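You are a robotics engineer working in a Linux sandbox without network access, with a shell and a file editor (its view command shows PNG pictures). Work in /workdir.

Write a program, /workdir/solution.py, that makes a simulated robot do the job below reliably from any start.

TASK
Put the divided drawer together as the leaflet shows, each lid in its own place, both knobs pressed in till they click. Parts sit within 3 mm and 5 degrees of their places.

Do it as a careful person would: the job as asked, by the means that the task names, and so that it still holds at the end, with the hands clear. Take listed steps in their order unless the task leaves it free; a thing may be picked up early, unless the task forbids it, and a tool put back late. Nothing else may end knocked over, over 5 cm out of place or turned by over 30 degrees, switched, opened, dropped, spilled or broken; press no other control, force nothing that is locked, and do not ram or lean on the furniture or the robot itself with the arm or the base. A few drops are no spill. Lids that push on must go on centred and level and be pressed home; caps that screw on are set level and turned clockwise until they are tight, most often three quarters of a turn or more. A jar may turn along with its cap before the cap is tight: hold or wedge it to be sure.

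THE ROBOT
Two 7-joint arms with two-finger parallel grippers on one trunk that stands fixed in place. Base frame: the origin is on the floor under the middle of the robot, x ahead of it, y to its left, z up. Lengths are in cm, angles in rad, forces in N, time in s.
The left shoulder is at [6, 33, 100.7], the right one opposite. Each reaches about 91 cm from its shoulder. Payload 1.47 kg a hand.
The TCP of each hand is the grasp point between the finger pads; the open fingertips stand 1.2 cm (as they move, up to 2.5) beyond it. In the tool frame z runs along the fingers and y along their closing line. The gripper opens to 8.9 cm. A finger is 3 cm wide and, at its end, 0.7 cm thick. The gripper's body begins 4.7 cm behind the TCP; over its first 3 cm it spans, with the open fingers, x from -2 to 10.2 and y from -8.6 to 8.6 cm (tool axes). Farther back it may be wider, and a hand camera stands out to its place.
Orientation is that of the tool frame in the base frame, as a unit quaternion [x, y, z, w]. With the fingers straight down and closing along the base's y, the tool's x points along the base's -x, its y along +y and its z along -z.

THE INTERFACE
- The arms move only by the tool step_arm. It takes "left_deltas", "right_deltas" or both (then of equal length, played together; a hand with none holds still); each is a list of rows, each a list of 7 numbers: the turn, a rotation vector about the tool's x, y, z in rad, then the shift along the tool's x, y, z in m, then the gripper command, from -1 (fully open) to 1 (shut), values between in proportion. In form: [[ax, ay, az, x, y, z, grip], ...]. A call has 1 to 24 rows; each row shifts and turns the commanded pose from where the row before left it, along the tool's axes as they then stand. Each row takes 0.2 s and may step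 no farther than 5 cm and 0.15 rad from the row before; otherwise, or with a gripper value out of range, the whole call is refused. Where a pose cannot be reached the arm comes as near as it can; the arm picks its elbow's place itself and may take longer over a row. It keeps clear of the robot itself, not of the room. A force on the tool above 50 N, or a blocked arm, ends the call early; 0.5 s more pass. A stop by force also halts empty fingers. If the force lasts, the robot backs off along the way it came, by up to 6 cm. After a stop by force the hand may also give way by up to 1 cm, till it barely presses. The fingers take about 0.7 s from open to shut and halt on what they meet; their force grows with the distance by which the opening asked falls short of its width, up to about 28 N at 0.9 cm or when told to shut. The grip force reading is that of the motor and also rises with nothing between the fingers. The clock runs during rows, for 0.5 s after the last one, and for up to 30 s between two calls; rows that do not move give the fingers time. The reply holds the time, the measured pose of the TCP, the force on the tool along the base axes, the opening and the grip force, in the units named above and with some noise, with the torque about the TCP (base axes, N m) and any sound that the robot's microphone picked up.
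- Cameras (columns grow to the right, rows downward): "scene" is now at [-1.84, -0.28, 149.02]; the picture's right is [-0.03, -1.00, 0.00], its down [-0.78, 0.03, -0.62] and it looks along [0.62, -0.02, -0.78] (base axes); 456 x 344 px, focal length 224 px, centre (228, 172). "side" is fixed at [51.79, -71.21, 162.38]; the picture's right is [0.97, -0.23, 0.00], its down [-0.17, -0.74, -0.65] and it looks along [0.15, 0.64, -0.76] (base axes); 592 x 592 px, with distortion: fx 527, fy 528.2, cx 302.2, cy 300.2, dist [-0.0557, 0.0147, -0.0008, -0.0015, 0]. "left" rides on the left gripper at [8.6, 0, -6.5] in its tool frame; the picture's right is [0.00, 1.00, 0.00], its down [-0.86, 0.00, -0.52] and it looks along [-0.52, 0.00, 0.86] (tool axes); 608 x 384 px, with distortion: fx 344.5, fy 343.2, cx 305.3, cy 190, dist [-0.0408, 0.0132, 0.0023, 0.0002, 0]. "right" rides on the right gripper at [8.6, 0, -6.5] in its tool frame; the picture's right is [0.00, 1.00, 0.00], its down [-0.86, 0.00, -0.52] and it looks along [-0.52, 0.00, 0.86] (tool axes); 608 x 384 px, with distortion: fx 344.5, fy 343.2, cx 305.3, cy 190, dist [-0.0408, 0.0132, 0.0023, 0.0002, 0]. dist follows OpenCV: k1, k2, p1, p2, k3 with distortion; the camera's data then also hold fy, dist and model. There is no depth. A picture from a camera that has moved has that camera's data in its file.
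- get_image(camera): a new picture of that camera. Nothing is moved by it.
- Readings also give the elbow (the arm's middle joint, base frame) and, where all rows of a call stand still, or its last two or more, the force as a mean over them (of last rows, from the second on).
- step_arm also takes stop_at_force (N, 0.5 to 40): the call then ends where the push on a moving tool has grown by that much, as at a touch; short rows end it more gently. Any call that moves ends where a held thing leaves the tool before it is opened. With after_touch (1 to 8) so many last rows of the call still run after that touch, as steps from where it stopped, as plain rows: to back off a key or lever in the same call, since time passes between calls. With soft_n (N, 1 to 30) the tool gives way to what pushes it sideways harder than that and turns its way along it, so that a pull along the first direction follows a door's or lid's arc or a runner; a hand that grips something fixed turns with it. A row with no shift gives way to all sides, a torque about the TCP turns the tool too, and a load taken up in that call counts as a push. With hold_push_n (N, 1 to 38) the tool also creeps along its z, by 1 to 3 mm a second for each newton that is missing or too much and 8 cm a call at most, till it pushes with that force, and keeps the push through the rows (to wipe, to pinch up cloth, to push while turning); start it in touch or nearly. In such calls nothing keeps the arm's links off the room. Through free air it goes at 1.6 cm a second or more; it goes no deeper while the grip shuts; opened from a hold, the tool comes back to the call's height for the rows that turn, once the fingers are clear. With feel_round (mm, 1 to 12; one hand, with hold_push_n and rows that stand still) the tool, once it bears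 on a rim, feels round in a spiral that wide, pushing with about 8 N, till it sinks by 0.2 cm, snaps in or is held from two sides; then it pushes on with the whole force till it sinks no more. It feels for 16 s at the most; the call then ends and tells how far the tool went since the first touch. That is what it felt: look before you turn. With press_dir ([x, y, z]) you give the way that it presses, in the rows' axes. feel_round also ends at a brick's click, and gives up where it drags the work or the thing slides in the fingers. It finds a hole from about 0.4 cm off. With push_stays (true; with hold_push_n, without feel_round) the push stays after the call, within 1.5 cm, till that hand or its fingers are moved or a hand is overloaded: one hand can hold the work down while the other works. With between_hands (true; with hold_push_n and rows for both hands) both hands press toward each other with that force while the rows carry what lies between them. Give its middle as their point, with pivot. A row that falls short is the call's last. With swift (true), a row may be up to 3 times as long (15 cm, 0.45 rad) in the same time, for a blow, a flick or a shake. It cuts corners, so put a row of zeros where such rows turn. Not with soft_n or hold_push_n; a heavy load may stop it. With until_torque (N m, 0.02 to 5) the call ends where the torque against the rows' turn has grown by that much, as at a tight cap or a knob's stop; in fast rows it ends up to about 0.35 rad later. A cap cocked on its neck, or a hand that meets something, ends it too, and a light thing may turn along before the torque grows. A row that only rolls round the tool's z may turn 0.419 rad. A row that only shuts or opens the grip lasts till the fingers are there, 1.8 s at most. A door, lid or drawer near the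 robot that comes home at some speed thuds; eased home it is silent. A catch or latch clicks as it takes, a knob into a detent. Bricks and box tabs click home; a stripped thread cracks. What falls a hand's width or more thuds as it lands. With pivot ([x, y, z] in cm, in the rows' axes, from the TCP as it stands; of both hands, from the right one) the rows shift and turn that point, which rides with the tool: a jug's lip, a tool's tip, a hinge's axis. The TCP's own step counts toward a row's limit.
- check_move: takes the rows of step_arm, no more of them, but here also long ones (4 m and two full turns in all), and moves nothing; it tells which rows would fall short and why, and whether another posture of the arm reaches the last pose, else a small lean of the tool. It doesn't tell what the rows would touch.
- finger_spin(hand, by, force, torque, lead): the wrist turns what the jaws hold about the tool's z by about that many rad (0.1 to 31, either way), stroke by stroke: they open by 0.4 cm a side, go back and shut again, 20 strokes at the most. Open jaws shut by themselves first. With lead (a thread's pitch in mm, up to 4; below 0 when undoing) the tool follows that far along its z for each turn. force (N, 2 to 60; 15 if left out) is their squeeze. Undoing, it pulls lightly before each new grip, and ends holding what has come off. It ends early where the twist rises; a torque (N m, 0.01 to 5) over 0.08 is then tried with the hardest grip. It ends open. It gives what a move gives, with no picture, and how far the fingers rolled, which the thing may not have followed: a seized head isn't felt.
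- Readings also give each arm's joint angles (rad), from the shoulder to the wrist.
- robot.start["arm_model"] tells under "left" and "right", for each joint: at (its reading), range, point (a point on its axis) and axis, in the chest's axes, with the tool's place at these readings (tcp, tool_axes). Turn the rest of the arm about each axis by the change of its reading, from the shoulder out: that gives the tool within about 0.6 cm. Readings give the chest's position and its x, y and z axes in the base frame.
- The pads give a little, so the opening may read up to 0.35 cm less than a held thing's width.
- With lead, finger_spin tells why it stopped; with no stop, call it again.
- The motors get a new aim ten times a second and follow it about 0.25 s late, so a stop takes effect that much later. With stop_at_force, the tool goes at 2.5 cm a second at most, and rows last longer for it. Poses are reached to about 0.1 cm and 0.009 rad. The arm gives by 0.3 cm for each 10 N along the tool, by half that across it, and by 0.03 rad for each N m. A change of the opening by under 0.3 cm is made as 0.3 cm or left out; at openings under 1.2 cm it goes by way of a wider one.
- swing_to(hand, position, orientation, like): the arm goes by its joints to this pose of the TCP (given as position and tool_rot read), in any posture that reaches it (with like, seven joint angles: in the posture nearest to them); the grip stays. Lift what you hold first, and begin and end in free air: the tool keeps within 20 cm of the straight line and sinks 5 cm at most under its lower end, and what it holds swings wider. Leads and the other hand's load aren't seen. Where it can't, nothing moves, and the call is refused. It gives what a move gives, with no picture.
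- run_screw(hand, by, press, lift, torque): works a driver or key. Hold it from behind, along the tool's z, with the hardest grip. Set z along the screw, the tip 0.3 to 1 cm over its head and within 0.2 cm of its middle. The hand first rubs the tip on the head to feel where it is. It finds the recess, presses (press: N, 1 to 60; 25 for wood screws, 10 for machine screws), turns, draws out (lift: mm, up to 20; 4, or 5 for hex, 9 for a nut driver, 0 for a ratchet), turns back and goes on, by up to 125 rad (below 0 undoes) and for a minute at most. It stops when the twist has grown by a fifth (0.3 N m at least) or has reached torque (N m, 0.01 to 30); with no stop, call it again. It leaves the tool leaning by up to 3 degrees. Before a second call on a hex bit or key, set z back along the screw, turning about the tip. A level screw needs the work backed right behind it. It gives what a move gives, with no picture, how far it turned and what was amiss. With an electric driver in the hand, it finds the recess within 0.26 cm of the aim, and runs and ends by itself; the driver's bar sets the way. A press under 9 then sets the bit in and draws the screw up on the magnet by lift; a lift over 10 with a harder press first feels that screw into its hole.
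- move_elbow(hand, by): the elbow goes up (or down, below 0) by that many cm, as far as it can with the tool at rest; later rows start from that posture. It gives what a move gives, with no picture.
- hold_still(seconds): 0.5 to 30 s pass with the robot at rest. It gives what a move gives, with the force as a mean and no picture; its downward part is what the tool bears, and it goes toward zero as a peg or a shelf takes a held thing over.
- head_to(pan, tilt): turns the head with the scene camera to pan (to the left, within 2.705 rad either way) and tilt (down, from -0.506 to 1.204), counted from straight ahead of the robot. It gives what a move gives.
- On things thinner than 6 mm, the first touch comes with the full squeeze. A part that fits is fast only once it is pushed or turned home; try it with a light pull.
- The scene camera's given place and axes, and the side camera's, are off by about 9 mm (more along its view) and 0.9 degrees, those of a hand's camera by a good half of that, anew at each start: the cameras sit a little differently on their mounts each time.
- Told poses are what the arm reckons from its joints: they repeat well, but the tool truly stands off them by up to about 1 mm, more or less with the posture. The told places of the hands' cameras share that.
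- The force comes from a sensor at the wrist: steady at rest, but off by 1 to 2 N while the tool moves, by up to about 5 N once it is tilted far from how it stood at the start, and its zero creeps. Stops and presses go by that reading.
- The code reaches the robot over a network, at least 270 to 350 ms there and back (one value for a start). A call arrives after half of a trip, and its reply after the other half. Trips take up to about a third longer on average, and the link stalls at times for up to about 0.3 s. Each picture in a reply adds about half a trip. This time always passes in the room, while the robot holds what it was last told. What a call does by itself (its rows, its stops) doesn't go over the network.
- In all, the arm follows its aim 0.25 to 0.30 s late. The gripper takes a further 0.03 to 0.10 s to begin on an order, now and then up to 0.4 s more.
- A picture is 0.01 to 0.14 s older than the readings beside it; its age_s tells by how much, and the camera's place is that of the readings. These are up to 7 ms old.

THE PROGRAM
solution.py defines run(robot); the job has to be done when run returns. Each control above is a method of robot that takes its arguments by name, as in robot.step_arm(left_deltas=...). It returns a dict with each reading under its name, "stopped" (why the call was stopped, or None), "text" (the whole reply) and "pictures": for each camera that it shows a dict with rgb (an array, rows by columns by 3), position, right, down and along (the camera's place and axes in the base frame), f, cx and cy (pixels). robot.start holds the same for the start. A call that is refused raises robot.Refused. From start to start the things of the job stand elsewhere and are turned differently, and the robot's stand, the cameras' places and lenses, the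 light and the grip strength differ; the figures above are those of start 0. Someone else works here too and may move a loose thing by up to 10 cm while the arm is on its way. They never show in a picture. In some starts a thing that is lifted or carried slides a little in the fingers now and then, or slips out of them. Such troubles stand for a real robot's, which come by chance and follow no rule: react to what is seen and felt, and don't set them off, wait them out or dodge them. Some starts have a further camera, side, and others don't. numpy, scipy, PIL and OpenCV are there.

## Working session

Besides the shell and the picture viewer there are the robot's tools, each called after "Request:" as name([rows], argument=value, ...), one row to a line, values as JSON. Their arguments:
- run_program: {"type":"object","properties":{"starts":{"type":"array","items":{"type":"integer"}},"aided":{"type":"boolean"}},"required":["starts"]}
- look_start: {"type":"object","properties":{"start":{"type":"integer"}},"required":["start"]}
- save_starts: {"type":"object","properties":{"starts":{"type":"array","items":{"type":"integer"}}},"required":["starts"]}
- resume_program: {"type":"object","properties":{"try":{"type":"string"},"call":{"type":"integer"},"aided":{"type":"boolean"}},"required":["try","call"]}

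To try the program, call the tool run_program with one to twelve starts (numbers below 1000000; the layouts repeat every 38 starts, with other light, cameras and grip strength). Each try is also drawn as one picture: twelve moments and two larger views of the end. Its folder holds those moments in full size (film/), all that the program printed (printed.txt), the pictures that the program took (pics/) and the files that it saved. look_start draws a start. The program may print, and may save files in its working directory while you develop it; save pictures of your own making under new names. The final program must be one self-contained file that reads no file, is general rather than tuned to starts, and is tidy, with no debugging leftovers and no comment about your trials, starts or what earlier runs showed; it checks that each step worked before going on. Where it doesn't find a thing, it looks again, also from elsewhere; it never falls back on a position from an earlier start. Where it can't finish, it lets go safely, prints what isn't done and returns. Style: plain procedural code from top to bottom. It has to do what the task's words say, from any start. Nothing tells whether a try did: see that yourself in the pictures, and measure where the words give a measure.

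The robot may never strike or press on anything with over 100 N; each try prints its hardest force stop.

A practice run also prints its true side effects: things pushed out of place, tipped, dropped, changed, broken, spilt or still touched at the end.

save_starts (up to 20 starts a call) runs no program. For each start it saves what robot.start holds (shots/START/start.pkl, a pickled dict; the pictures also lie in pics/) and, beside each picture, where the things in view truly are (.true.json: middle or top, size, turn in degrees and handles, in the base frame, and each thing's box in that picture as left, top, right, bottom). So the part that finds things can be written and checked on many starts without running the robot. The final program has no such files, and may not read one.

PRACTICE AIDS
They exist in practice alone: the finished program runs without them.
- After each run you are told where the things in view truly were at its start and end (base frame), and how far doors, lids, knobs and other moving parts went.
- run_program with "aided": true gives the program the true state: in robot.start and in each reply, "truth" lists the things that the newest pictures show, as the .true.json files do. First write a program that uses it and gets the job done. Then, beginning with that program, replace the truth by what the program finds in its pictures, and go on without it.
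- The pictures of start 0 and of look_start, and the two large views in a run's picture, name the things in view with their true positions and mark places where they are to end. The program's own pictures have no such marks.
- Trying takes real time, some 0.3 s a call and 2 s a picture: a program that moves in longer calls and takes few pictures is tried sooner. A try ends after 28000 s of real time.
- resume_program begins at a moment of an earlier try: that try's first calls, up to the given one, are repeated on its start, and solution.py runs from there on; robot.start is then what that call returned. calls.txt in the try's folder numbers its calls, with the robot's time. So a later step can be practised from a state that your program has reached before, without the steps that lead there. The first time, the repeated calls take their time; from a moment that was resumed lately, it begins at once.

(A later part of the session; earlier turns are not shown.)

Request:
run_program(starts=[479,480,481,482,483,484,485,486,487,488,489,490])

```text
start 479: the program ran to its end; ended at 2584 s after 1169 calls; force stops 0; side effects: none; picture: runs/049_start479/film.png
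truly, at the start (base frame, cm): drawer bottom middle [63.8, 7.9, 74.5], turned 19.0 degrees; left drawer side middle [62.7, 23.5, 78.1], turned -90.0 degrees; right drawer side middle [65.7, -21.5, 78.1], turned -90.0 degrees; drawer back middle [62.0, 37.0, 77.6], turned 0.0 degrees; oak drawer front middle [62.0, 42.0, 78.1], turned 0.0 degrees; long divider middle [62.0, 32.5, 76.6], turned 0.0 degrees; long divider middle [62.0, 28.0, 76.6], turned 0.0 degrees; short divider middle [65.0, -26.0, 76.6], turned 0.0 degrees; short divider middle [65.0, -30.5, 76.6], turned 0.0 degrees; short divider middle [65.0, -35.0, 76.6], turned 0.0 degrees; short divider middle [65.0, -39.5, 76.6], turned 0.0 degrees; walnut lid middle [65.9, -48.7, 75.3], turned -142.0 degrees; maple lid middle [44.8, -30.6, 75.3], turned -83.0 degrees; cherry lid middle [51.5, -47.6, 75.3], turned 161.0 degrees; walnut knob middle [48.1, -12.9, 76.9], turned -90.0 degrees; walnut knob middle [48.1, -18.1, 76.9], turned -90.0 degrees
truly, at the end (base frame, cm): drawer bottom middle [64.0, 5.2, 74.5], turned 90.0 degrees; left drawer side middle [64.2, 18.5, 77.5], turned -90.0 degrees; right drawer side middle [64.4, -8.0, 77.5], turned -90.0 degrees; drawer back middle [71.7, 5.3, 78.0], turned -90.0 degrees; oak drawer front middle [55.1, 5.2, 77.5], turned -90.0 degrees; long divider middle [66.2, 5.2, 77.0], turned -89.0 degrees; long divider middle [61.0, 5.2, 77.0], turned -89.0 degrees; short divider middle [63.5, 13.0, 77.0], turned -180.0 degrees; short divider middle [63.6, 7.8, 77.0], turned 0.0 degrees; short divider middle [63.6, 2.6, 77.0], turned 0.0 degrees; short divider middle [63.7, -2.6, 77.0], turned 0.0 degrees; walnut lid middle [63.6, 10.4, 79.6], turned -90.0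 degrees; maple lid middle [63.6, 5.2, 79.6], turned -90.0 degrees; cherry lid middle [63.6, 0.0, 79.6], turned 0.0 degrees; walnut knob middle [53.4, 0.0, 77.8], turned -90.0 degrees; walnut knob middle [53.4, 10.4, 77.8], turned -90.0 degrees
The drawer is put together.

start 480: the program ran to its end; ended at 2047 s after 983 calls; force stops 0; side effects: none; picture: runs/049_start480/film.png
truly, at the start (base frame, cm): drawer bottom middle [50.8, 7.6, 74.5], turned -121.0 degrees; left drawer side middle [57.7, 28.5, 78.1], turned -90.0 degrees; right drawer side middle [60.7, -16.5, 78.1], turned -90.0 degrees; drawer back middle [57.0, 42.0, 77.6], turned 0.0 degrees; oak drawer front middle [57.0, 47.0, 78.1], turned 0.0 degrees; long divider middle [57.0, 37.5, 76.6], turned 0.0 degrees; long divider middle [57.0, 33.0, 76.6], turned 0.0 degrees; short divider middle [60.0, -21.0, 76.6], turned 0.0 degrees; short divider middle [60.0, -25.5, 76.6], turned 0.0 degrees; short divider middle [60.0, -30.0, 76.6], turned 0.0 degrees; short divider middle [60.0, -34.5, 76.6], turned 0.0 degrees; walnut lid middle [44.1, -41.1, 75.3], turned -149.0 degrees; maple lid middle [62.7, -47.8, 75.3], turned 144.0 degrees; cherry lid middle [70.2, -4.3, 75.3], turned -76.0 degrees; walnut knob middle [43.1, -7.9, 76.9], turned -90.0 degrees; walnut knob middle [43.1, -13.1, 76.9], turned -90.0 degrees
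truly, at the end (base frame, cm): drawer bottom middle [59.1, 11.0, 74.5], turned -88.0 degrees; left drawer side middle [59.0, 24.3, 77.5], turned -88.0 degrees; right drawer side middle [59.7, -2.2, 77.5], turned -89.0 degrees; drawer back middle [66.7, 11.3, 78.0], turned -88.0 degrees; oak drawer front middle [50.1, 10.8, 77.5], turned -88.0 degrees; long divider middle [61.3, 11.1, 77.0], turned -88.0 degrees; long divider middle [56.1, 11.0, 77.0], turned -88.0 degrees; short divider middle [58.5, 18.9, 77.0], turned 2.0 degrees; short divider middle [58.6, 13.7, 77.0], turned 2.0 degrees; short divider middle [58.8, 8.5, 77.0], turned 2.0 degrees; short divider middle [58.9, 3.3, 77.0], turned 2.0 degrees; walnut lid middle [58.6, 16.2, 79.6], turned -179.0 degrees; maple lid middle [58.7, 11.0, 79.6], turned 91.0 degrees; cherry lid middle [58.9, 5.9, 79.6], turned 2.0 degrees; walnut knob middle [48.6, 5.6, 77.8], turned -88.0 degrees; walnut knob middle [48.3, 16.0, 77.8], turned -88.0 degrees
The drawer is put together.

start 481: the program ran to its end; ended at 1391 s after 594 calls; force stops 0; side effects: drawer long1 is still touched; picture: runs/049_start481/film.png
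truly, at the start (base frame, cm): drawer bottom middle [68.1, 4.1, 74.5], turned 72.0 degrees; left drawer side middle [62.7, 23.5, 78.1], turned -90.0 degrees; right drawer side middle [65.7, -21.5, 78.1], turned -90.0 degrees; drawer back middle [62.0, 37.0, 77.6], turned 0.0 degrees; oak drawer front middle [62.0, 42.0, 78.1], turned 0.0 degrees; long divider middle [62.0, 32.5, 76.6], turned 0.0 degrees; long divider middle [62.0, 28.0, 76.6], turned 0.0 degrees; short divider middle [65.0, -26.0, 76.6], turned 0.0 degrees; short divider middle [65.0, -30.5, 76.6], turned 0.0 degrees; short divider middle [65.0, -35.0, 76.6], turned 0.0 degrees; short divider middle [65.0, -39.5, 76.6], turned 0.0 degrees; walnut lid middle [48.7, -28.9, 75.3], turned -170.0 degrees; maple lid middle [51.5, -36.4, 75.3], turned 0.0 degrees; cherry lid middle [52.3, -51.2, 75.3], turned 141.0 degrees; walnut knob middle [48.1, -12.9, 76.9], turned -90.0 degrees; walnut knob middle [48.1, -18.1, 76.9], turned -90.0 degrees
truly, at the end (base frame, cm): drawer bottom middle [53.6, 5.0, 74.5], turned 89.0 degrees; left drawer side middle [53.9, 18.2, 77.5], turned -91.0 degrees; right drawer side middle [53.5, -8.2, 77.5], turned -91.0 degrees; drawer back middle [61.0, 4.9, 78.0], turned -91.0 degrees; oak drawer front middle [44.4, 5.1, 77.5], turned -91.0 degrees; long divider middle [54.0, -1.1, 93.1], turned -150.0 degrees; long divider middle [50.3, 5.0, 77.0], turned 89.0 degrees; short divider middle [65.0, -26.0, 76.6], turned 0.0 degrees; short divider middle [65.0, -30.5, 76.6], turned 0.0 degrees; short divider middle [65.0, -35.0, 76.6], turned 0.0 degrees; short divider middle [65.0, -39.5, 76.6], turned 0.0 degrees; walnut lid middle [48.7, -28.9, 75.3], turned -170.0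 degrees; maple lid middle [51.5, -36.4, 75.3], turned 0.0 degrees; cherry lid middle [52.3, -51.2, 75.3], turned 141.0 degrees; walnut knob middle [48.1, -12.9, 76.9], turned -90.0 degrees; walnut knob middle [48.1, -18.1, 76.9], turned -90.0 degrees
Not finished: the fingers did not close on the long divider 2. Not in place: long divider 2, short divider 1, short divider 2, short divider 3, short divider 4, maple lid, walnut lid, cherry lid, left knob, right knob
The hands could not be cleared: the fingers did not close on the long divider 2.

start 482: the program ran to its end; ended at 2353 s after 1094 calls; force stops 0; side effects: none; picture: runs/049_start482/film.png
truly, at the start (base frame, cm): drawer bottom middle [66.6, 15.7, 74.5], turned -170.0 degrees; left drawer side middle [62.7, 38.5, 78.1], turned -90.0 degrees; right drawer side middle [65.7, -6.5, 78.1], turned -90.0 degrees; drawer back middle [62.0, 52.0, 77.6], turned 0.0 degrees; oak drawer front middle [62.0, 57.0, 78.1], turned 0.0 degrees; long divider middle [62.0, 47.5, 76.6], turned 0.0 degrees; long divider middle [62.0, 43.0, 76.6], turned 0.0 degrees; short divider middle [65.0, -11.0, 76.6], turned 0.0 degrees; short divider middle [65.0, -15.5, 76.6], turned 0.0 degrees; short divider middle [65.0, -20.0, 76.6], turned 0.0 degrees; short divider middle [65.0, -24.5, 76.6], turned 0.0 degrees; walnut lid middle [57.1, -34.2, 75.3], turned -44.0 degrees; maple lid middle [47.4, -30.3, 75.3], turned -57.0 degrees; cherry lid middle [49.3, -12.7, 75.3], turned -154.0 degrees; walnut knob middle [48.1, 2.1, 76.9], turned -90.0 degrees; walnut knob middle [48.1, -3.1, 76.9], turned -90.0 degrees
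truly, at the end (base frame, cm): drawer bottom middle [64.4, 20.3, 74.5], turned 89.0 degrees; left drawer side middle [64.9, 33.5, 77.5], turned -91.0 degrees; right drawer side middle [64.4, 7.0, 77.5], turned -92.0 degrees; drawer back middle [72.1, 20.1, 78.0], turned -91.0 degrees; oak drawer front middle [55.5, 20.5, 77.5], turned -91.0 degrees; long divider middle [66.6, 20.2, 77.0], turned 89.0 degrees; long divider middle [61.4, 20.3, 77.0], turned -91.0 degrees; short divider middle [64.1, 28.1, 77.0], turned -1.0 degrees; short divider middle [64.0, 22.9, 77.0], turned -1.0 degrees; short divider middle [63.9, 17.7, 77.0], turned 179.0 degrees; short divider middle [63.9, 12.5, 77.0], turned -1.0 degrees; walnut lid middle [64.2, 25.5, 79.6], turned -91.0 degrees; maple lid middle [64.0, 20.3, 79.6], turned -1.0 degrees; cherry lid middle [63.9, 15.1, 79.6], turned -91.0 degrees; walnut knob middle [53.9, 25.7, 77.8], turned -91.0 degrees; walnut knob middle [53.7, 15.3, 77.8], turned -91.0 degrees
The drawer is put together.

start 483: the program ran to its end; ended at 2418 s after 1145 calls; force stops 0; side effects: none; picture: runs/049_start483/film.png
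truly, at the start (base frame, cm): drawer bottom middle [70.6, -0.9, 74.5], turned -90.0 degrees; left drawer side middle [62.7, 23.5, 78.1], turned -90.0 degrees; right drawer side middle [65.7, -21.5, 78.1], turned -90.0 degrees; drawer back middle [62.0, 37.0, 77.6], turned 0.0 degrees; oak drawer front middle [62.0, 42.0, 78.1], turned 0.0 degrees; long divider middle [62.0, 32.5, 76.6], turned 0.0 degrees; long divider middle [62.0, 28.0, 76.6], turned 0.0 degrees; short divider middle [65.0, -26.0, 76.6], turned 0.0 degrees; short divider middle [65.0, -30.5, 76.6], turned 0.0 degrees; short divider middle [65.0, -35.0, 76.6], turned 0.0 degrees; short divider middle [65.0, -39.5, 76.6], turned 0.0 degrees; walnut lid middle [58.1, -47.9, 75.3], turned -17.0 degrees; maple lid middle [46.2, -32.9, 75.3], turned -28.0 degrees; cherry lid middle [47.2, -3.9, 75.3], turned 171.0 degrees; walnut knob middle [48.1, -12.9, 76.9], turned -90.0 degrees; walnut knob middle [48.1, -18.1, 76.9], turned -90.0 degrees
truly, at the end (base frame, cm): drawer bottom middle [64.4, 5.3, 74.5], turned -92.0 degrees; left drawer side middle [65.1, 18.6, 77.5], turned -92.0 degrees; right drawer side middle [64.1, -8.0, 77.5], turned -92.0 degrees; drawer back middle [72.0, 5.0, 78.0], turned -92.0 degrees; oak drawer front middle [55.4, 5.7, 77.5], turned -92.0 degrees; long divider middle [66.5, 5.2, 77.0], turned -92.0 degrees; long divider middle [61.3, 5.4, 77.0], turned -92.0 degrees; short divider middle [64.2, 13.1, 77.0], turned -2.0 degrees; short divider middle [64.0, 7.9, 77.0], turned -2.0 degrees; short divider middle [63.9, 2.8, 77.0], turned -2.0 degrees; short divider middle [63.6, -2.4, 77.0], turned -2.0 degrees; walnut lid middle [64.1, 10.5, 79.6], turned -92.0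 degrees; maple lid middle [64.0, 5.4, 79.6], turned -92.0 degrees; cherry lid middle [63.7, 0.2, 79.6], turned -92.0 degrees; walnut knob middle [53.6, 0.6, 77.8], turned -92.0 degrees; walnut knob middle [54.0, 11.0, 77.8], turned -92.0 degrees
The drawer is put together.

start 484: the program ran to its end; ended at 2610 s after 1201 calls; force stops 0; side effects: none; picture: runs/049_start484/film.png
truly, at the start (base frame, cm): drawer bottom middle [56.9, -2.9, 74.5], turned 166.0 degrees; left drawer side middle [62.7, 23.5, 78.1], turned -90.0 degrees; right drawer side middle [65.7, -21.5, 78.1], turned -90.0 degrees; drawer back middle [62.0, 37.0, 77.6], turned 0.0 degrees; oak drawer front middle [62.0, 42.0, 78.1], turned 0.0 degrees; long divider middle [62.0, 32.5, 76.6], turned 0.0 degrees; long divider middle [62.0, 28.0, 76.6], turned 0.0 degrees; short divider middle [65.0, -26.0, 76.6], turned 0.0 degrees; short divider middle [65.0, -30.5, 76.6], turned 0.0 degrees; short divider middle [65.0, -35.0, 76.6], turned 0.0 degrees; short divider middle [65.0, -39.5, 76.6], turned 0.0 degrees; walnut lid middle [48.4, -27.0, 75.3], turned -124.0 degrees; maple lid middle [48.4, -37.5, 75.3], turned -160.0 degrees; cherry lid middle [46.8, -50.4, 75.3], turned -103.0 degrees; walnut knob middle [48.1, -12.9, 76.9], turned -90.0 degrees; walnut knob middle [48.1, -18.1, 76.9], turned -90.0 degrees
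truly, at the end (base frame, cm): drawer bottom middle [64.6, 5.2, 74.5], turned 89.0 degrees; left drawer side middle [65.2, 18.5, 77.5], turned -91.0 degrees; right drawer side middle [64.5, -8.0, 77.5], turned -91.0 degrees; drawer back middle [72.2, 5.0, 78.0], turned -91.0 degrees; oak drawer front middle [55.6, 5.4, 77.5], turned -91.0 degrees; long divider middle [66.8, 5.1, 77.0], turned -91.0 degrees; long divider middle [61.6, 5.3, 77.0], turned 89.0 degrees; short divider middle [64.4, 13.0, 77.0], turned -1.0 degrees; short divider middle [64.3, 7.8, 77.0], turned -1.0 degrees; short divider middle [64.1, 2.6, 77.0], turned -1.0 degrees; short divider middle [64.0, -2.6, 77.0], turned -1.0 degrees; walnut lid middle [64.3, 10.4, 79.6], turned -91.0 degrees; maple lid middle [64.2, 5.2, 79.6], turned 179.0 degrees; cherry lid middle [64.1, 0.0, 79.6], turned 179.0 degrees; walnut knob middle [53.8, 0.2, 77.8], turned -91.0 degrees; walnut knob middle [54.1, 10.6, 77.8], turned -91.0 degrees
The drawer is put together.

start 485: the program ran to its end; ended at 2587 s after 1209 calls; force stops 0; side effects: none; picture: runs/049_start485/film.png
truly, at the start (base frame, cm): drawer bottom middle [62.0, 5.4, 74.5], turned 121.0 degrees; left drawer side middle [67.7, 28.5, 78.1], turned -90.0 degrees; right drawer side middle [70.7, -16.5, 78.1], turned -90.0 degrees; drawer back middle [67.0, 42.0, 77.6], turned 0.0 degrees; oak drawer front middle [67.0, 47.0, 78.1], turned 0.0 degrees; long divider middle [67.0, 37.5, 76.6], turned 0.0 degrees; long divider middle [67.0, 33.0, 76.6], turned 0.0 degrees; short divider middle [70.0, -21.0, 76.6], turned 0.0 degrees; short divider middle [70.0, -25.5, 76.6], turned 0.0 degrees; short divider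 middle [70.0, -30.0, 76.6], turned 0.0 degrees; short divider middle [70.0, -34.5, 76.6], turned 0.0 degrees; walnut lid middle [52.9, -46.7, 75.3], turned -57.0 degrees; maple lid middle [78.1, -43.3, 75.3], turned -112.0 degrees; cherry lid middle [55.7, -22.9, 75.3], turned 160.0 degrees; walnut knob middle [53.1, -7.9, 76.9], turned -90.0 degrees; walnut knob middle [53.1, -13.1, 76.9], turned -90.0 degrees
truly, at the end (base frame, cm): drawer bottom middle [69.2, 10.3, 74.5], turned 90.0 degrees; left drawer side middle [69.4, 23.5, 77.5], turned -90.0 degrees; right drawer side middle [69.5, -3.0, 77.5], turned -90.0 degrees; drawer back middle [76.8, 10.2, 78.0], turned -90.0 degrees; oak drawer front middle [60.2, 10.3, 77.5], turned -90.0 degrees; long divider middle [71.4, 10.2, 77.0], turned -90.0 degrees; long divider middle [66.2, 10.3, 77.0], turned -90.0 degrees; short divider middle [68.8, 18.0, 77.0], turned 0.0 degrees; short divider middle [68.8, 12.8, 77.0], turned 0.0 degrees; short divider middle [68.8, 7.6, 77.0], turned 0.0 degrees; short divider middle [68.8, 2.4, 77.0], turned 0.0 degrees; walnut lid middle [68.8, 15.4, 79.6], turned -90.0 degrees; maple lid middle [68.7, 10.3, 79.6], turned -90.0 degrees; cherry lid middle [68.8, 5.1, 79.6], turned 180.0 degrees; walnut knob middle [58.6, 5.1, 77.8], turned -90.0 degrees; walnut knob middle [58.5, 15.5, 77.8], turned -90.0 degrees
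The drawer is put together.

start 486: the program ran to its end; ended at 2232 s after 1039 calls; force stops 0; side effects: none; picture: runs/049_start486/film.png
truly, at the start (base frame, cm): drawer bottom middle [60.6, 2.1, 74.5], turned -174.0 degrees; left drawer side middle [67.7, 18.5, 78.1], turned -90.0 degrees; right drawer side middle [70.7, -26.5, 78.1], turned -90.0 degrees; drawer back middle [67.0, 32.0, 77.6], turned 0.0 degrees; oak drawer front middle [67.0, 37.0, 78.1], turned 0.0 degrees; long divider middle [67.0, 27.5, 76.6], turned 0.0 degrees; long divider middle [67.0, 23.0, 76.6], turned 0.0 degrees; short divider middle [70.0, -31.0, 76.6], turned 0.0 degrees; short divider middle [70.0, -35.5, 76.6], turned 0.0 degrees; short divider middle [70.0, -40.0, 76.6], turned 0.0 degrees; short divider middle [70.0, -44.5, 76.6], turned 0.0 degrees; walnut lid middle [56.7, -34.8, 75.3], turned -61.0 degrees; maple lid middle [65.3, -18.1, 75.3], turned 164.0 degrees; cherry lid middle [75.1, -19.3, 75.3], turned 21.0 degrees; walnut knob middle [53.1, -17.9, 76.9], turned -90.0 degrees; walnut knob middle [53.1, -23.1, 76.9], turned -90.0 degrees
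truly, at the end (base frame, cm): drawer bottom middle [69.4, 0.8, 74.5], turned 91.0 degrees; left drawer side middle [69.4, 14.0, 77.5], turned -89.0 degrees; right drawer side middle [69.9, -12.5, 77.5], turned -89.0 degrees; drawer back middle [77.0, 0.9, 78.0], turned -89.0 degrees; oak drawer front middle [60.4, 0.6, 77.5], turned -89.0 degrees; long divider middle [71.6, 0.8, 77.0], turned -89.0 degrees; long divider middle [66.4, 0.7, 77.0], turned -89.0 degrees; short divider middle [68.8, 8.5, 77.0], turned 1.0 degrees; short divider middle [68.9, 3.3, 77.0], turned 1.0 degrees; short divider middle [69.0, -1.9, 77.0], turned -179.0 degrees; short divider middle [69.1, -7.1, 77.0], turned 1.0 degrees; walnut lid middle [68.9, 5.9, 79.6], turned -89.0 degrees; maple lid middle [69.0, 0.7, 79.6], turned -89.0 degrees; cherry lid middle [69.1, -4.5, 79.6], turned 1.0 degrees; walnut knob middle [58.9, -4.7, 77.8], turned -89.0 degrees; walnut knob middle [58.7, 5.7, 77.8], turned -89.0 degrees
The drawer is put together.

start 487: the program ran to its end; ended at 2321 s after 1077 calls; force stops 0; side effects: none; picture: runs/049_start487/film.png
truly, at the start (base frame, cm): drawer bottom middle [75.2, -3.4, 74.5], turned -8.0 degrees; left drawer side middle [67.7, 23.5, 78.1], turned -90.0 degrees; right drawer side middle [70.7, -21.5, 78.1], turned -90.0 degrees; drawer back middle [67.0, 37.0, 77.6], turned 0.0 degrees; oak drawer front middle [67.0, 42.0, 78.1], turned 0.0 degrees; long divider middle [67.0, 32.5, 76.6], turned 0.0 degrees; long divider middle [67.0, 28.0, 76.6], turned 0.0 degrees; short divider middle [70.0, -26.0, 76.6], turned 0.0 degrees; short divider middle [70.0, -30.5, 76.6], turned 0.0 degrees; short divider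 middle [70.0, -35.0, 76.6], turned 0.0 degrees; short divider middle [70.0, -39.5, 76.6], turned 0.0 degrees; walnut lid middle [51.3, -30.3, 75.3], turned 153.0 degrees; maple lid middle [54.6, -44.8, 75.3], turned 78.0 degrees; cherry lid middle [62.8, -48.5, 75.3], turned 15.0 degrees; walnut knob middle [53.1, -12.9, 76.9], turned -90.0 degrees; walnut knob middle [53.1, -18.1, 76.9], turned -90.0 degrees
truly, at the end (base frame, cm): drawer bottom middle [69.7, 5.2, 74.5], turned -90.0 degrees; left drawer side middle [70.0, 18.5, 77.5], turned -90.0 degrees; right drawer side middle [69.9, -8.0, 77.5], turned -90.0 degrees; drawer back middle [77.3, 5.2, 78.0], turned -90.0 degrees; oak drawer front middle [60.7, 5.3, 77.5], turned -90.0 degrees; long divider middle [71.9, 5.2, 77.0], turned 90.0 degrees; long divider middle [66.7, 5.2, 77.0], turned -90.0 degrees; short divider middle [69.3, 13.0, 77.0], turned 0.0 degrees; short divider middle [69.3, 7.8, 77.0], turned 180.0 degrees; short divider middle [69.3, 2.6, 77.0], turned -1.0 degrees; short divider middle [69.2, -2.6, 77.0], turned 0.0 degrees; walnut lid middle [69.3, 10.4, 79.6], turned 179.0 degrees; maple lid middle [69.3, 5.2, 79.6], turned 90.0 degrees; cherry lid middle [69.3, 0.0, 79.6], turned -180.0 degrees; walnut knob middle [59.1, 0.1, 77.8], turned -90.0 degrees; walnut knob middle [59.1, 10.5, 77.8], turned -90.0 degrees
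The drawer is put together.

start 488: the program ran to its end; ended at 2233 s after 1051 calls; force stops 0; side effects: none; picture: runs/049_start488/film.png
truly, at the start (base frame, cm): drawer bottom middle [68.2, 5.3, 74.5], turned 79.0 degrees; left drawer side middle [72.7, 23.5, 78.1], turned -90.0 degrees; right drawer side middle [75.7, -21.5, 78.1], turned -90.0 degrees; drawer back middle [72.0, 37.0, 77.6], turned 0.0 degrees; oak drawer front middle [72.0, 42.0, 78.1], turned 0.0 degrees; long divider middle [72.0, 32.5, 76.6], turned 0.0 degrees; long divider middle [72.0, 28.0, 76.6], turned 0.0 degrees; short divider middle [75.0, -26.0, 76.6], turned 0.0 degrees; short divider middle [75.0, -30.5, 76.6], turned 0.0 degrees; short divider middle [75.0, -35.0, 76.6], turned 0.0 degrees; short divider middle [75.0, -39.5, 76.6], turned 0.0 degrees; walnut lid middle [63.0, -47.7, 75.3], turned -83.0 degrees; maple lid middle [72.3, -14.3, 75.3], turned -21.0 degrees; cherry lid middle [59.0, -25.8, 75.3], turned 40.0 degrees; walnut knob middle [58.1, -12.9, 76.9], turned -90.0 degrees; walnut knob middle [58.1, -18.1, 76.9], turned -90.0 degrees
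truly, at the end (base frame, cm): drawer bottom middle [74.1, 4.5, 74.5], turned 90.0 degrees; left drawer side middle [74.5, 17.7, 77.5], turned -91.0 degrees; right drawer side middle [74.3, -8.8, 77.5], turned -91.0 degrees; drawer back middle [81.7, 4.3, 78.0], turned -90.0 degrees; oak drawer front middle [65.1, 4.6, 77.5], turned -90.0 degrees; long divider middle [76.3, 4.4, 77.0], turned -90.0 degrees; long divider middle [71.1, 4.4, 77.0], turned -90.0 degrees; short divider middle [73.7, 12.2, 77.0], turned -1.0 degrees; short divider middle [73.7, 7.0, 77.0], turned -1.0 degrees; short divider middle [73.7, 1.8, 77.0], turned -1.0 degrees; short divider middle [73.6, -3.4, 77.0], turned -1.0 degrees; walnut lid middle [73.7, 9.6, 79.6], turned -91.0 degrees; maple lid middle [73.7, 4.4, 79.6], turned -90.0 degrees; cherry lid middle [73.7, -0.8, 79.6], turned -1.0 degrees; walnut knob middle [63.4, -0.6, 77.8], turned -90.0 degrees; walnut knob middle [63.5, 9.8, 77.8], turned -90.0 degrees
The drawer is put together.

start 489: the program ran to its end; ended at 2663 s after 1210 calls; force stops 0; side effects: none; picture: runs/049_start489/film.png
truly, at the start (base frame, cm): drawer bottom middle [74.4, 10.1, 74.5], turned 171.0 degrees; left drawer side middle [67.7, 38.5, 78.1], turned -90.0 degrees; right drawer side middle [70.7, -6.5, 78.1], turned -90.0 degrees; drawer back middle [67.0, 52.0, 77.6], turned 0.0 degrees; oak drawer front middle [67.0, 57.0, 78.1], turned 0.0 degrees; long divider middle [67.0, 47.5, 76.6], turned 0.0 degrees; long divider middle [67.0, 43.0, 76.6], turned 0.0 degrees; short divider middle [70.0, -11.0, 76.6], turned 0.0 degrees; short divider middle [70.0, -15.5, 76.6], turned 0.0 degrees; short divider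 middle [70.0, -20.0, 76.6], turned 0.0 degrees; short divider middle [70.0, -24.5, 76.6], turned 0.0 degrees; walnut lid middle [54.1, -18.4, 75.3], turned 134.0 degrees; maple lid middle [65.0, -37.1, 75.3], turned 13.0 degrees; cherry lid middle [54.7, 15.3, 75.3], turned 135.0 degrees; walnut knob middle [53.1, 2.1, 76.9], turned -90.0 degrees; walnut knob middle [53.1, -3.1, 76.9], turned -90.0 degrees
truly, at the end (base frame, cm): drawer bottom middle [69.4, 20.4, 74.5], turned 91.0 degrees; left drawer side middle [69.5, 33.7, 77.5], turned -90.0 degrees; right drawer side middle [69.9, 7.2, 77.5], turned -89.0 degrees; drawer back middle [77.1, 20.5, 78.0], turned -89.0 degrees; oak drawer front middle [60.5, 20.3, 77.5], turned -89.0 degrees; long divider middle [71.6, 20.4, 77.0], turned -89.0 degrees; long divider middle [66.4, 20.4, 77.0], turned -89.0 degrees; short divider middle [69.0, 28.2, 77.0], turned 1.0 degrees; short divider middle [69.0, 23.0, 77.0], turned -180.0 degrees; short divider middle [69.0, 17.8, 77.0], turned 0.0 degrees; short divider middle [69.1, 12.6, 77.0], turned -179.0 degrees; walnut lid middle [68.9, 25.6, 79.6], turned 90.0 degrees; maple lid middle [69.1, 20.4, 79.6], turned 1.0 degrees; cherry lid middle [69.1, 15.2, 79.6], turned -179.0 degrees; walnut knob middle [58.7, 25.5, 77.8], turned -89.0 degrees; walnut knob middle [58.9, 15.1, 77.8], turned -89.0 degrees
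The drawer is put together.

start 490: the program ran to its end; ended at 2328 s after 1081 calls; force stops 0; side effects: none; picture: runs/049_start490/film.png
truly, at the start (base frame, cm): drawer bottom middle [60.6, 15.8, 74.5], turned -46.0 degrees; left drawer side middle [67.7, 38.5, 78.1], turned -90.0 degrees; right drawer side middle [70.7, -6.5, 78.1], turned -90.0 degrees; drawer back middle [67.0, 52.0, 77.6], turned 0.0 degrees; oak drawer front middle [67.0, 57.0, 78.1], turned 0.0 degrees; long divider middle [67.0, 47.5, 76.6], turned 0.0 degrees; long divider middle [67.0, 43.0, 76.6], turned 0.0 degrees; short divider middle [70.0, -11.0, 76.6], turned 0.0 degrees; short divider middle [70.0, -15.5, 76.6], turned 0.0 degrees; short divider middle [70.0, -20.0, 76.6], turned 0.0 degrees; short divider middle [70.0, -24.5, 76.6], turned 0.0 degrees; walnut lid middle [68.5, -36.5, 75.3], turned 89.0 degrees; maple lid middle [55.8, -24.7, 75.3], turned -96.0 degrees; cherry lid middle [53.3, -11.2, 75.3], turned -115.0 degrees; walnut knob middle [53.1, 2.1, 76.9], turned -90.0 degrees; walnut knob middle [53.1, -3.1, 76.9], turned -90.0 degrees
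truly, at the end (base frame, cm): drawer bottom middle [69.3, 20.0, 74.5], turned -89.0 degrees; left drawer side middle [69.4, 33.2, 77.5], turned -89.0 degrees; right drawer side middle [69.9, 6.7, 77.5], turned -89.0 degrees; drawer back middle [77.0, 20.1, 78.0], turned -89.0 degrees; oak drawer front middle [60.4, 19.9, 77.5], turned -89.0 degrees; long divider middle [71.6, 20.0, 77.0], turned -89.0 degrees; long divider middle [66.4, 19.9, 77.0], turned -89.0 degrees; short divider middle [68.8, 27.8, 77.0], turned -179.0 degrees; short divider middle [68.9, 22.6, 77.0], turned 1.0 degrees; short divider middle [69.0, 17.4, 77.0], turned 1.0 degrees; short divider middle [69.1, 12.2, 77.0], turned -179.0 degrees; walnut lid middle [68.9, 25.2, 79.6], turned 91.0 degrees; maple lid middle [69.0, 20.0, 79.6], turned -179.0 degrees; cherry lid middle [69.1, 14.8, 79.6], turned -89.0 degrees; walnut knob middle [58.6, 25.1, 77.8], turned -89.0 degrees; walnut knob middle [58.8, 14.7, 77.8], turned -89.0 degrees
The drawer is put together.
```

```bash
cd /workdir; wc -l src/*; grep -nE "DROPP|FOUND|SETBACK|STAND|DRAW|HAND|PUT DOWN|SLID|SHOVED|seen|gripped" runs/049_start481/log.txt | cut -c1-220 | head -80; cat runs/049_start481/printed.txt | tail -20
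```

```text
   146 src/10_geometry.py
   162 src/20_models.py
   301 src/30_vision.py
   295 src/40_arms.py
   226 src/50_survey.py
   413 src/60_handling.py
   417 src/65_recovery.py
   483 src/70_assembly.py
   114 src/90_run.py
  2557 total
57:[97] gripped 1.09 26.6 [ 0.    0.45 -0.13]
70:[122] gripped 1.09 26.1 [1.06 1.54 0.61]
83:[147] gripped 1.12 26.4 [ 0.3   0.22 -0.4 ]
85:[150] DROPPED back [56.283 20.856 84.684  0.155 -0.029 89.676]
86:[151] SETBACK the left arm was stopped: the held thing left the tool
98:[161] FOUND back [57.464 24.95  79.948 -7.5    7.892 96.176] from [56.283 20.866 84.684  0.155 -0.029 89.676]
99:[161] STAND UP back left 1.1 [  0.      0.      5.489 180.      0.      0.   ]
101:[170] gripped 1.09 26.4 [-0.07  0.77 -0.49]
103:[172] PUT DOWN back left [56.556 47.447 74.     0.     0.     0.   ]
116:[184] FOUND back [56.537 47.636 73.99   0.006 -0.027 -0.125] from [56.479 47.563 74.     0.    -0.    -0.114]
122:[202] gripped 1.09 25.8 [ 0.33  0.29 -0.44]
148:[250] gripped 1.82 26.0 [-0.63 -0.77 -0.41]
171:[303] gripped 0.59 25.6 [ 0.  -2.  -0.4]
173:[306] DROPPED long divider 1 [ 49.205  21.206  84.741   0.227   0.099 -83.676]
174:[307] SETBACK the left arm was stopped: the held thing left the tool
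186:[318] FOUND long divider 1 [ 52.944  23.767  80.515  69.699 -60.481 -49.705] from [ 49.225  21.206  84.741   0.227   0.099 -83.676]
187:[318] STAND UP long divider 1 left 4.0 [-2.938  1.389  2.    90.     0.     0.   ]
189:[326] gripped 3.99 25.5 [ 0.28 -0.03 -0.62]
191:[328] HAND OVER left [52.443  1.279 93.586 43.946 11.775 28.428] [-2.927  1.434  2.    90.    -0.209 -0.209] [  2.712   0.      3.967 180.      0.      0.   ] 20.913 8.471
192:[332]   seen [ 0.043 -0.344 -0.066 -0.319  0.227 -2.849] 0.511
193:[337] gripped 0.59 25.4 [ 1.62 -0.83  0.37]
194:[342] PUT DOWN long divider 1 right [ 67.056 -12.553  74.      0.      0.      0.   ]
205:[355] FOUND long divider 1 [ 67.095 -12.59   74.137   0.193  -0.103   0.292] from [ 67.214 -12.533  74.     -0.      0.      0.114]
209:[370] gripped 0.59 25.0 [ 1.38 -0.49  0.49]
212:[374] SLID long divider 1 [-0.01  -0.005 -0.435  0.002 -0.067 -0.009]
224:[413] gripped 0.59 25.1 [ 0.18  0.65 -0.58]
226:[416] DROPPED long divider 2 [ 54.074  22.316  84.781  -0.046  -0.15  -77.087]
227:[417] SETBACK the left arm was stopped: the held thing left the tool
238:[428] FOUND long divider 2 [  56.496   24.206   79.058 -107.167   29.925  -44.802] from [ 54.088  22.321  84.781   0.078  -0.15  -77.659]
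239:[428] STAND UP long divider 2 left 4.0 [  2.938  -1.389   2.    -90.     -0.     -0.   ]
241:[436] gripped 3.99 25.9 [ 0.15  0.1  -0.71]
243:[438] HAND OVER left [  52.465    1.291   93.586  -15.539   57.991 -140.001] [  2.978  -1.342   2.    -90.      0.192  -0.192] [ -2.712  -0.      3.967   0.    180.      0.   ] 9.147 8.447
244:[443]   seen [ 0.298  0.399 -0.187  0.508 -0.449 -1.625] 0.182
245:[448] gripped 0.0 21.4 [ 5.52 -6.34  2.11]
246:[450] SETBACK the fingers did not close on the long divider 2
248:[458] HAND OVER left [  52.364    1.233   93.586  -15.539   57.991 -140.001] [  2.745  -1.644   2.18  -90.504  -0.733   1.438] [ -2.712  -0.      3.967   0.    180.      0.   ] 9.196 8.556
249:[465]   seen [ 0.435  0.229 -0.001  1.116  0.053 -0.677] 0.2
251:[469] SETBACK the fingers met something at the long divider 2
253:[477] HAND OVER left [  51.793    0.903   93.586  -15.539   57.991 -140.001] [  2.33   -1.803   2.219 -91.618  -1.298   1.938] [ -3.615  -0.      3.967   0.    180.      0.   ] 9.518 8.326
254:[484]   seen [-0.032  0.081 -0.008  1.738 -0.102  0.289] 0.195
255:[489] gripped 0.0 20.3 [ 4.98 -5.8   3.16]
256:[491] SETBACK the fingers did not close on the long divider 2
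258:[499] HAND OVER left [  51.804    0.91    93.586  -15.539   57.991 -140.001] [  2.356  -1.828   2.279 -93.355  -0.962   1.822] [ -3.615  -0.      3.967   0.    180.      0.   ] 9.567 8.314
259:[506]   seen [ 0.061  0.039 -0.003  1.421 -0.047 -0.878] 0.168
260:[511] gripped 0.0 20.4 [ 4.95 -5.08  1.86]
261:[513] SETBACK the fingers did not close on the long divider 2
263:[521] HAND OVER left [  51.791    0.902   93.586  -15.539   57.991 -140.001] [  2.325  -1.774   2.325 -94.769  -1.624   2.556] [ -3.615  -0.      3.967   0.    180.      0.   ] 9.855 8.329
264:[528]   seen [-0.024  0.077 -0.007  0.192 -0.023  0.247] 0.183
266:[532] SETBACK the fingers met something at the long divider 2
268:[540] HAND OVER left [  51.798    0.906   93.586  -15.539   57.991 -140.001] [  2.342  -1.854   2.337 -94.962  -1.398   2.391] [ -3.615  -0.      3.967   0.    180.      0.   ] 9.8 8.321
269:[547]   seen [ 0.049 -0.072  0.023  0.866  0.099 -0.382] 0.184
270:[552] gripped 0.0 18.8 [ 5.05 -4.99  1.9 ]
271:[554] SETBACK the fingers did not close on the long divider 2
273:[562] HAND OVER left [  51.78     0.896   93.586  -15.539   57.991 -140.001] [  2.301  -1.731   2.345 -95.827  -1.776   2.616] [ -3.615  -0.      3.967   0.    180.      0.   ] 10.007 8.34
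274:[569]   seen [ 0.189 -0.071  0.044  1.443 -0.114 -1.468] 0.288
275:[574] gripped 0.0 21.3 [ 3.96 -4.79  2.38]
276:[576] SETBACK the fingers did not close on the long divider 2
277:[582] HAND OVER left [  51.718    0.86    93.586  -15.539   57.991 -140.001] [  2.158  -1.547   2.337 -97.248  -2.895   3.856] [ -3.615  -0.      3.967   0.    180.      0.   ] 10.406 8.407
278:[587]   seen [ 0.056 -0.133  0.008  0.057  0.258  0.647] 0.209
279:[592] gripped 0.0 21.1 [ 3.13 -4.51  3.07]
Not finished: the fingers did not close on the long divider 2. Not in place: long divider 2, short divider 1, short divider 2, short divider 3, short divider 4, maple lid, walnut lid, cherry lid, left knob, right knob
The hands could not be cleared: the fingers did not close on the long divider 2.
```

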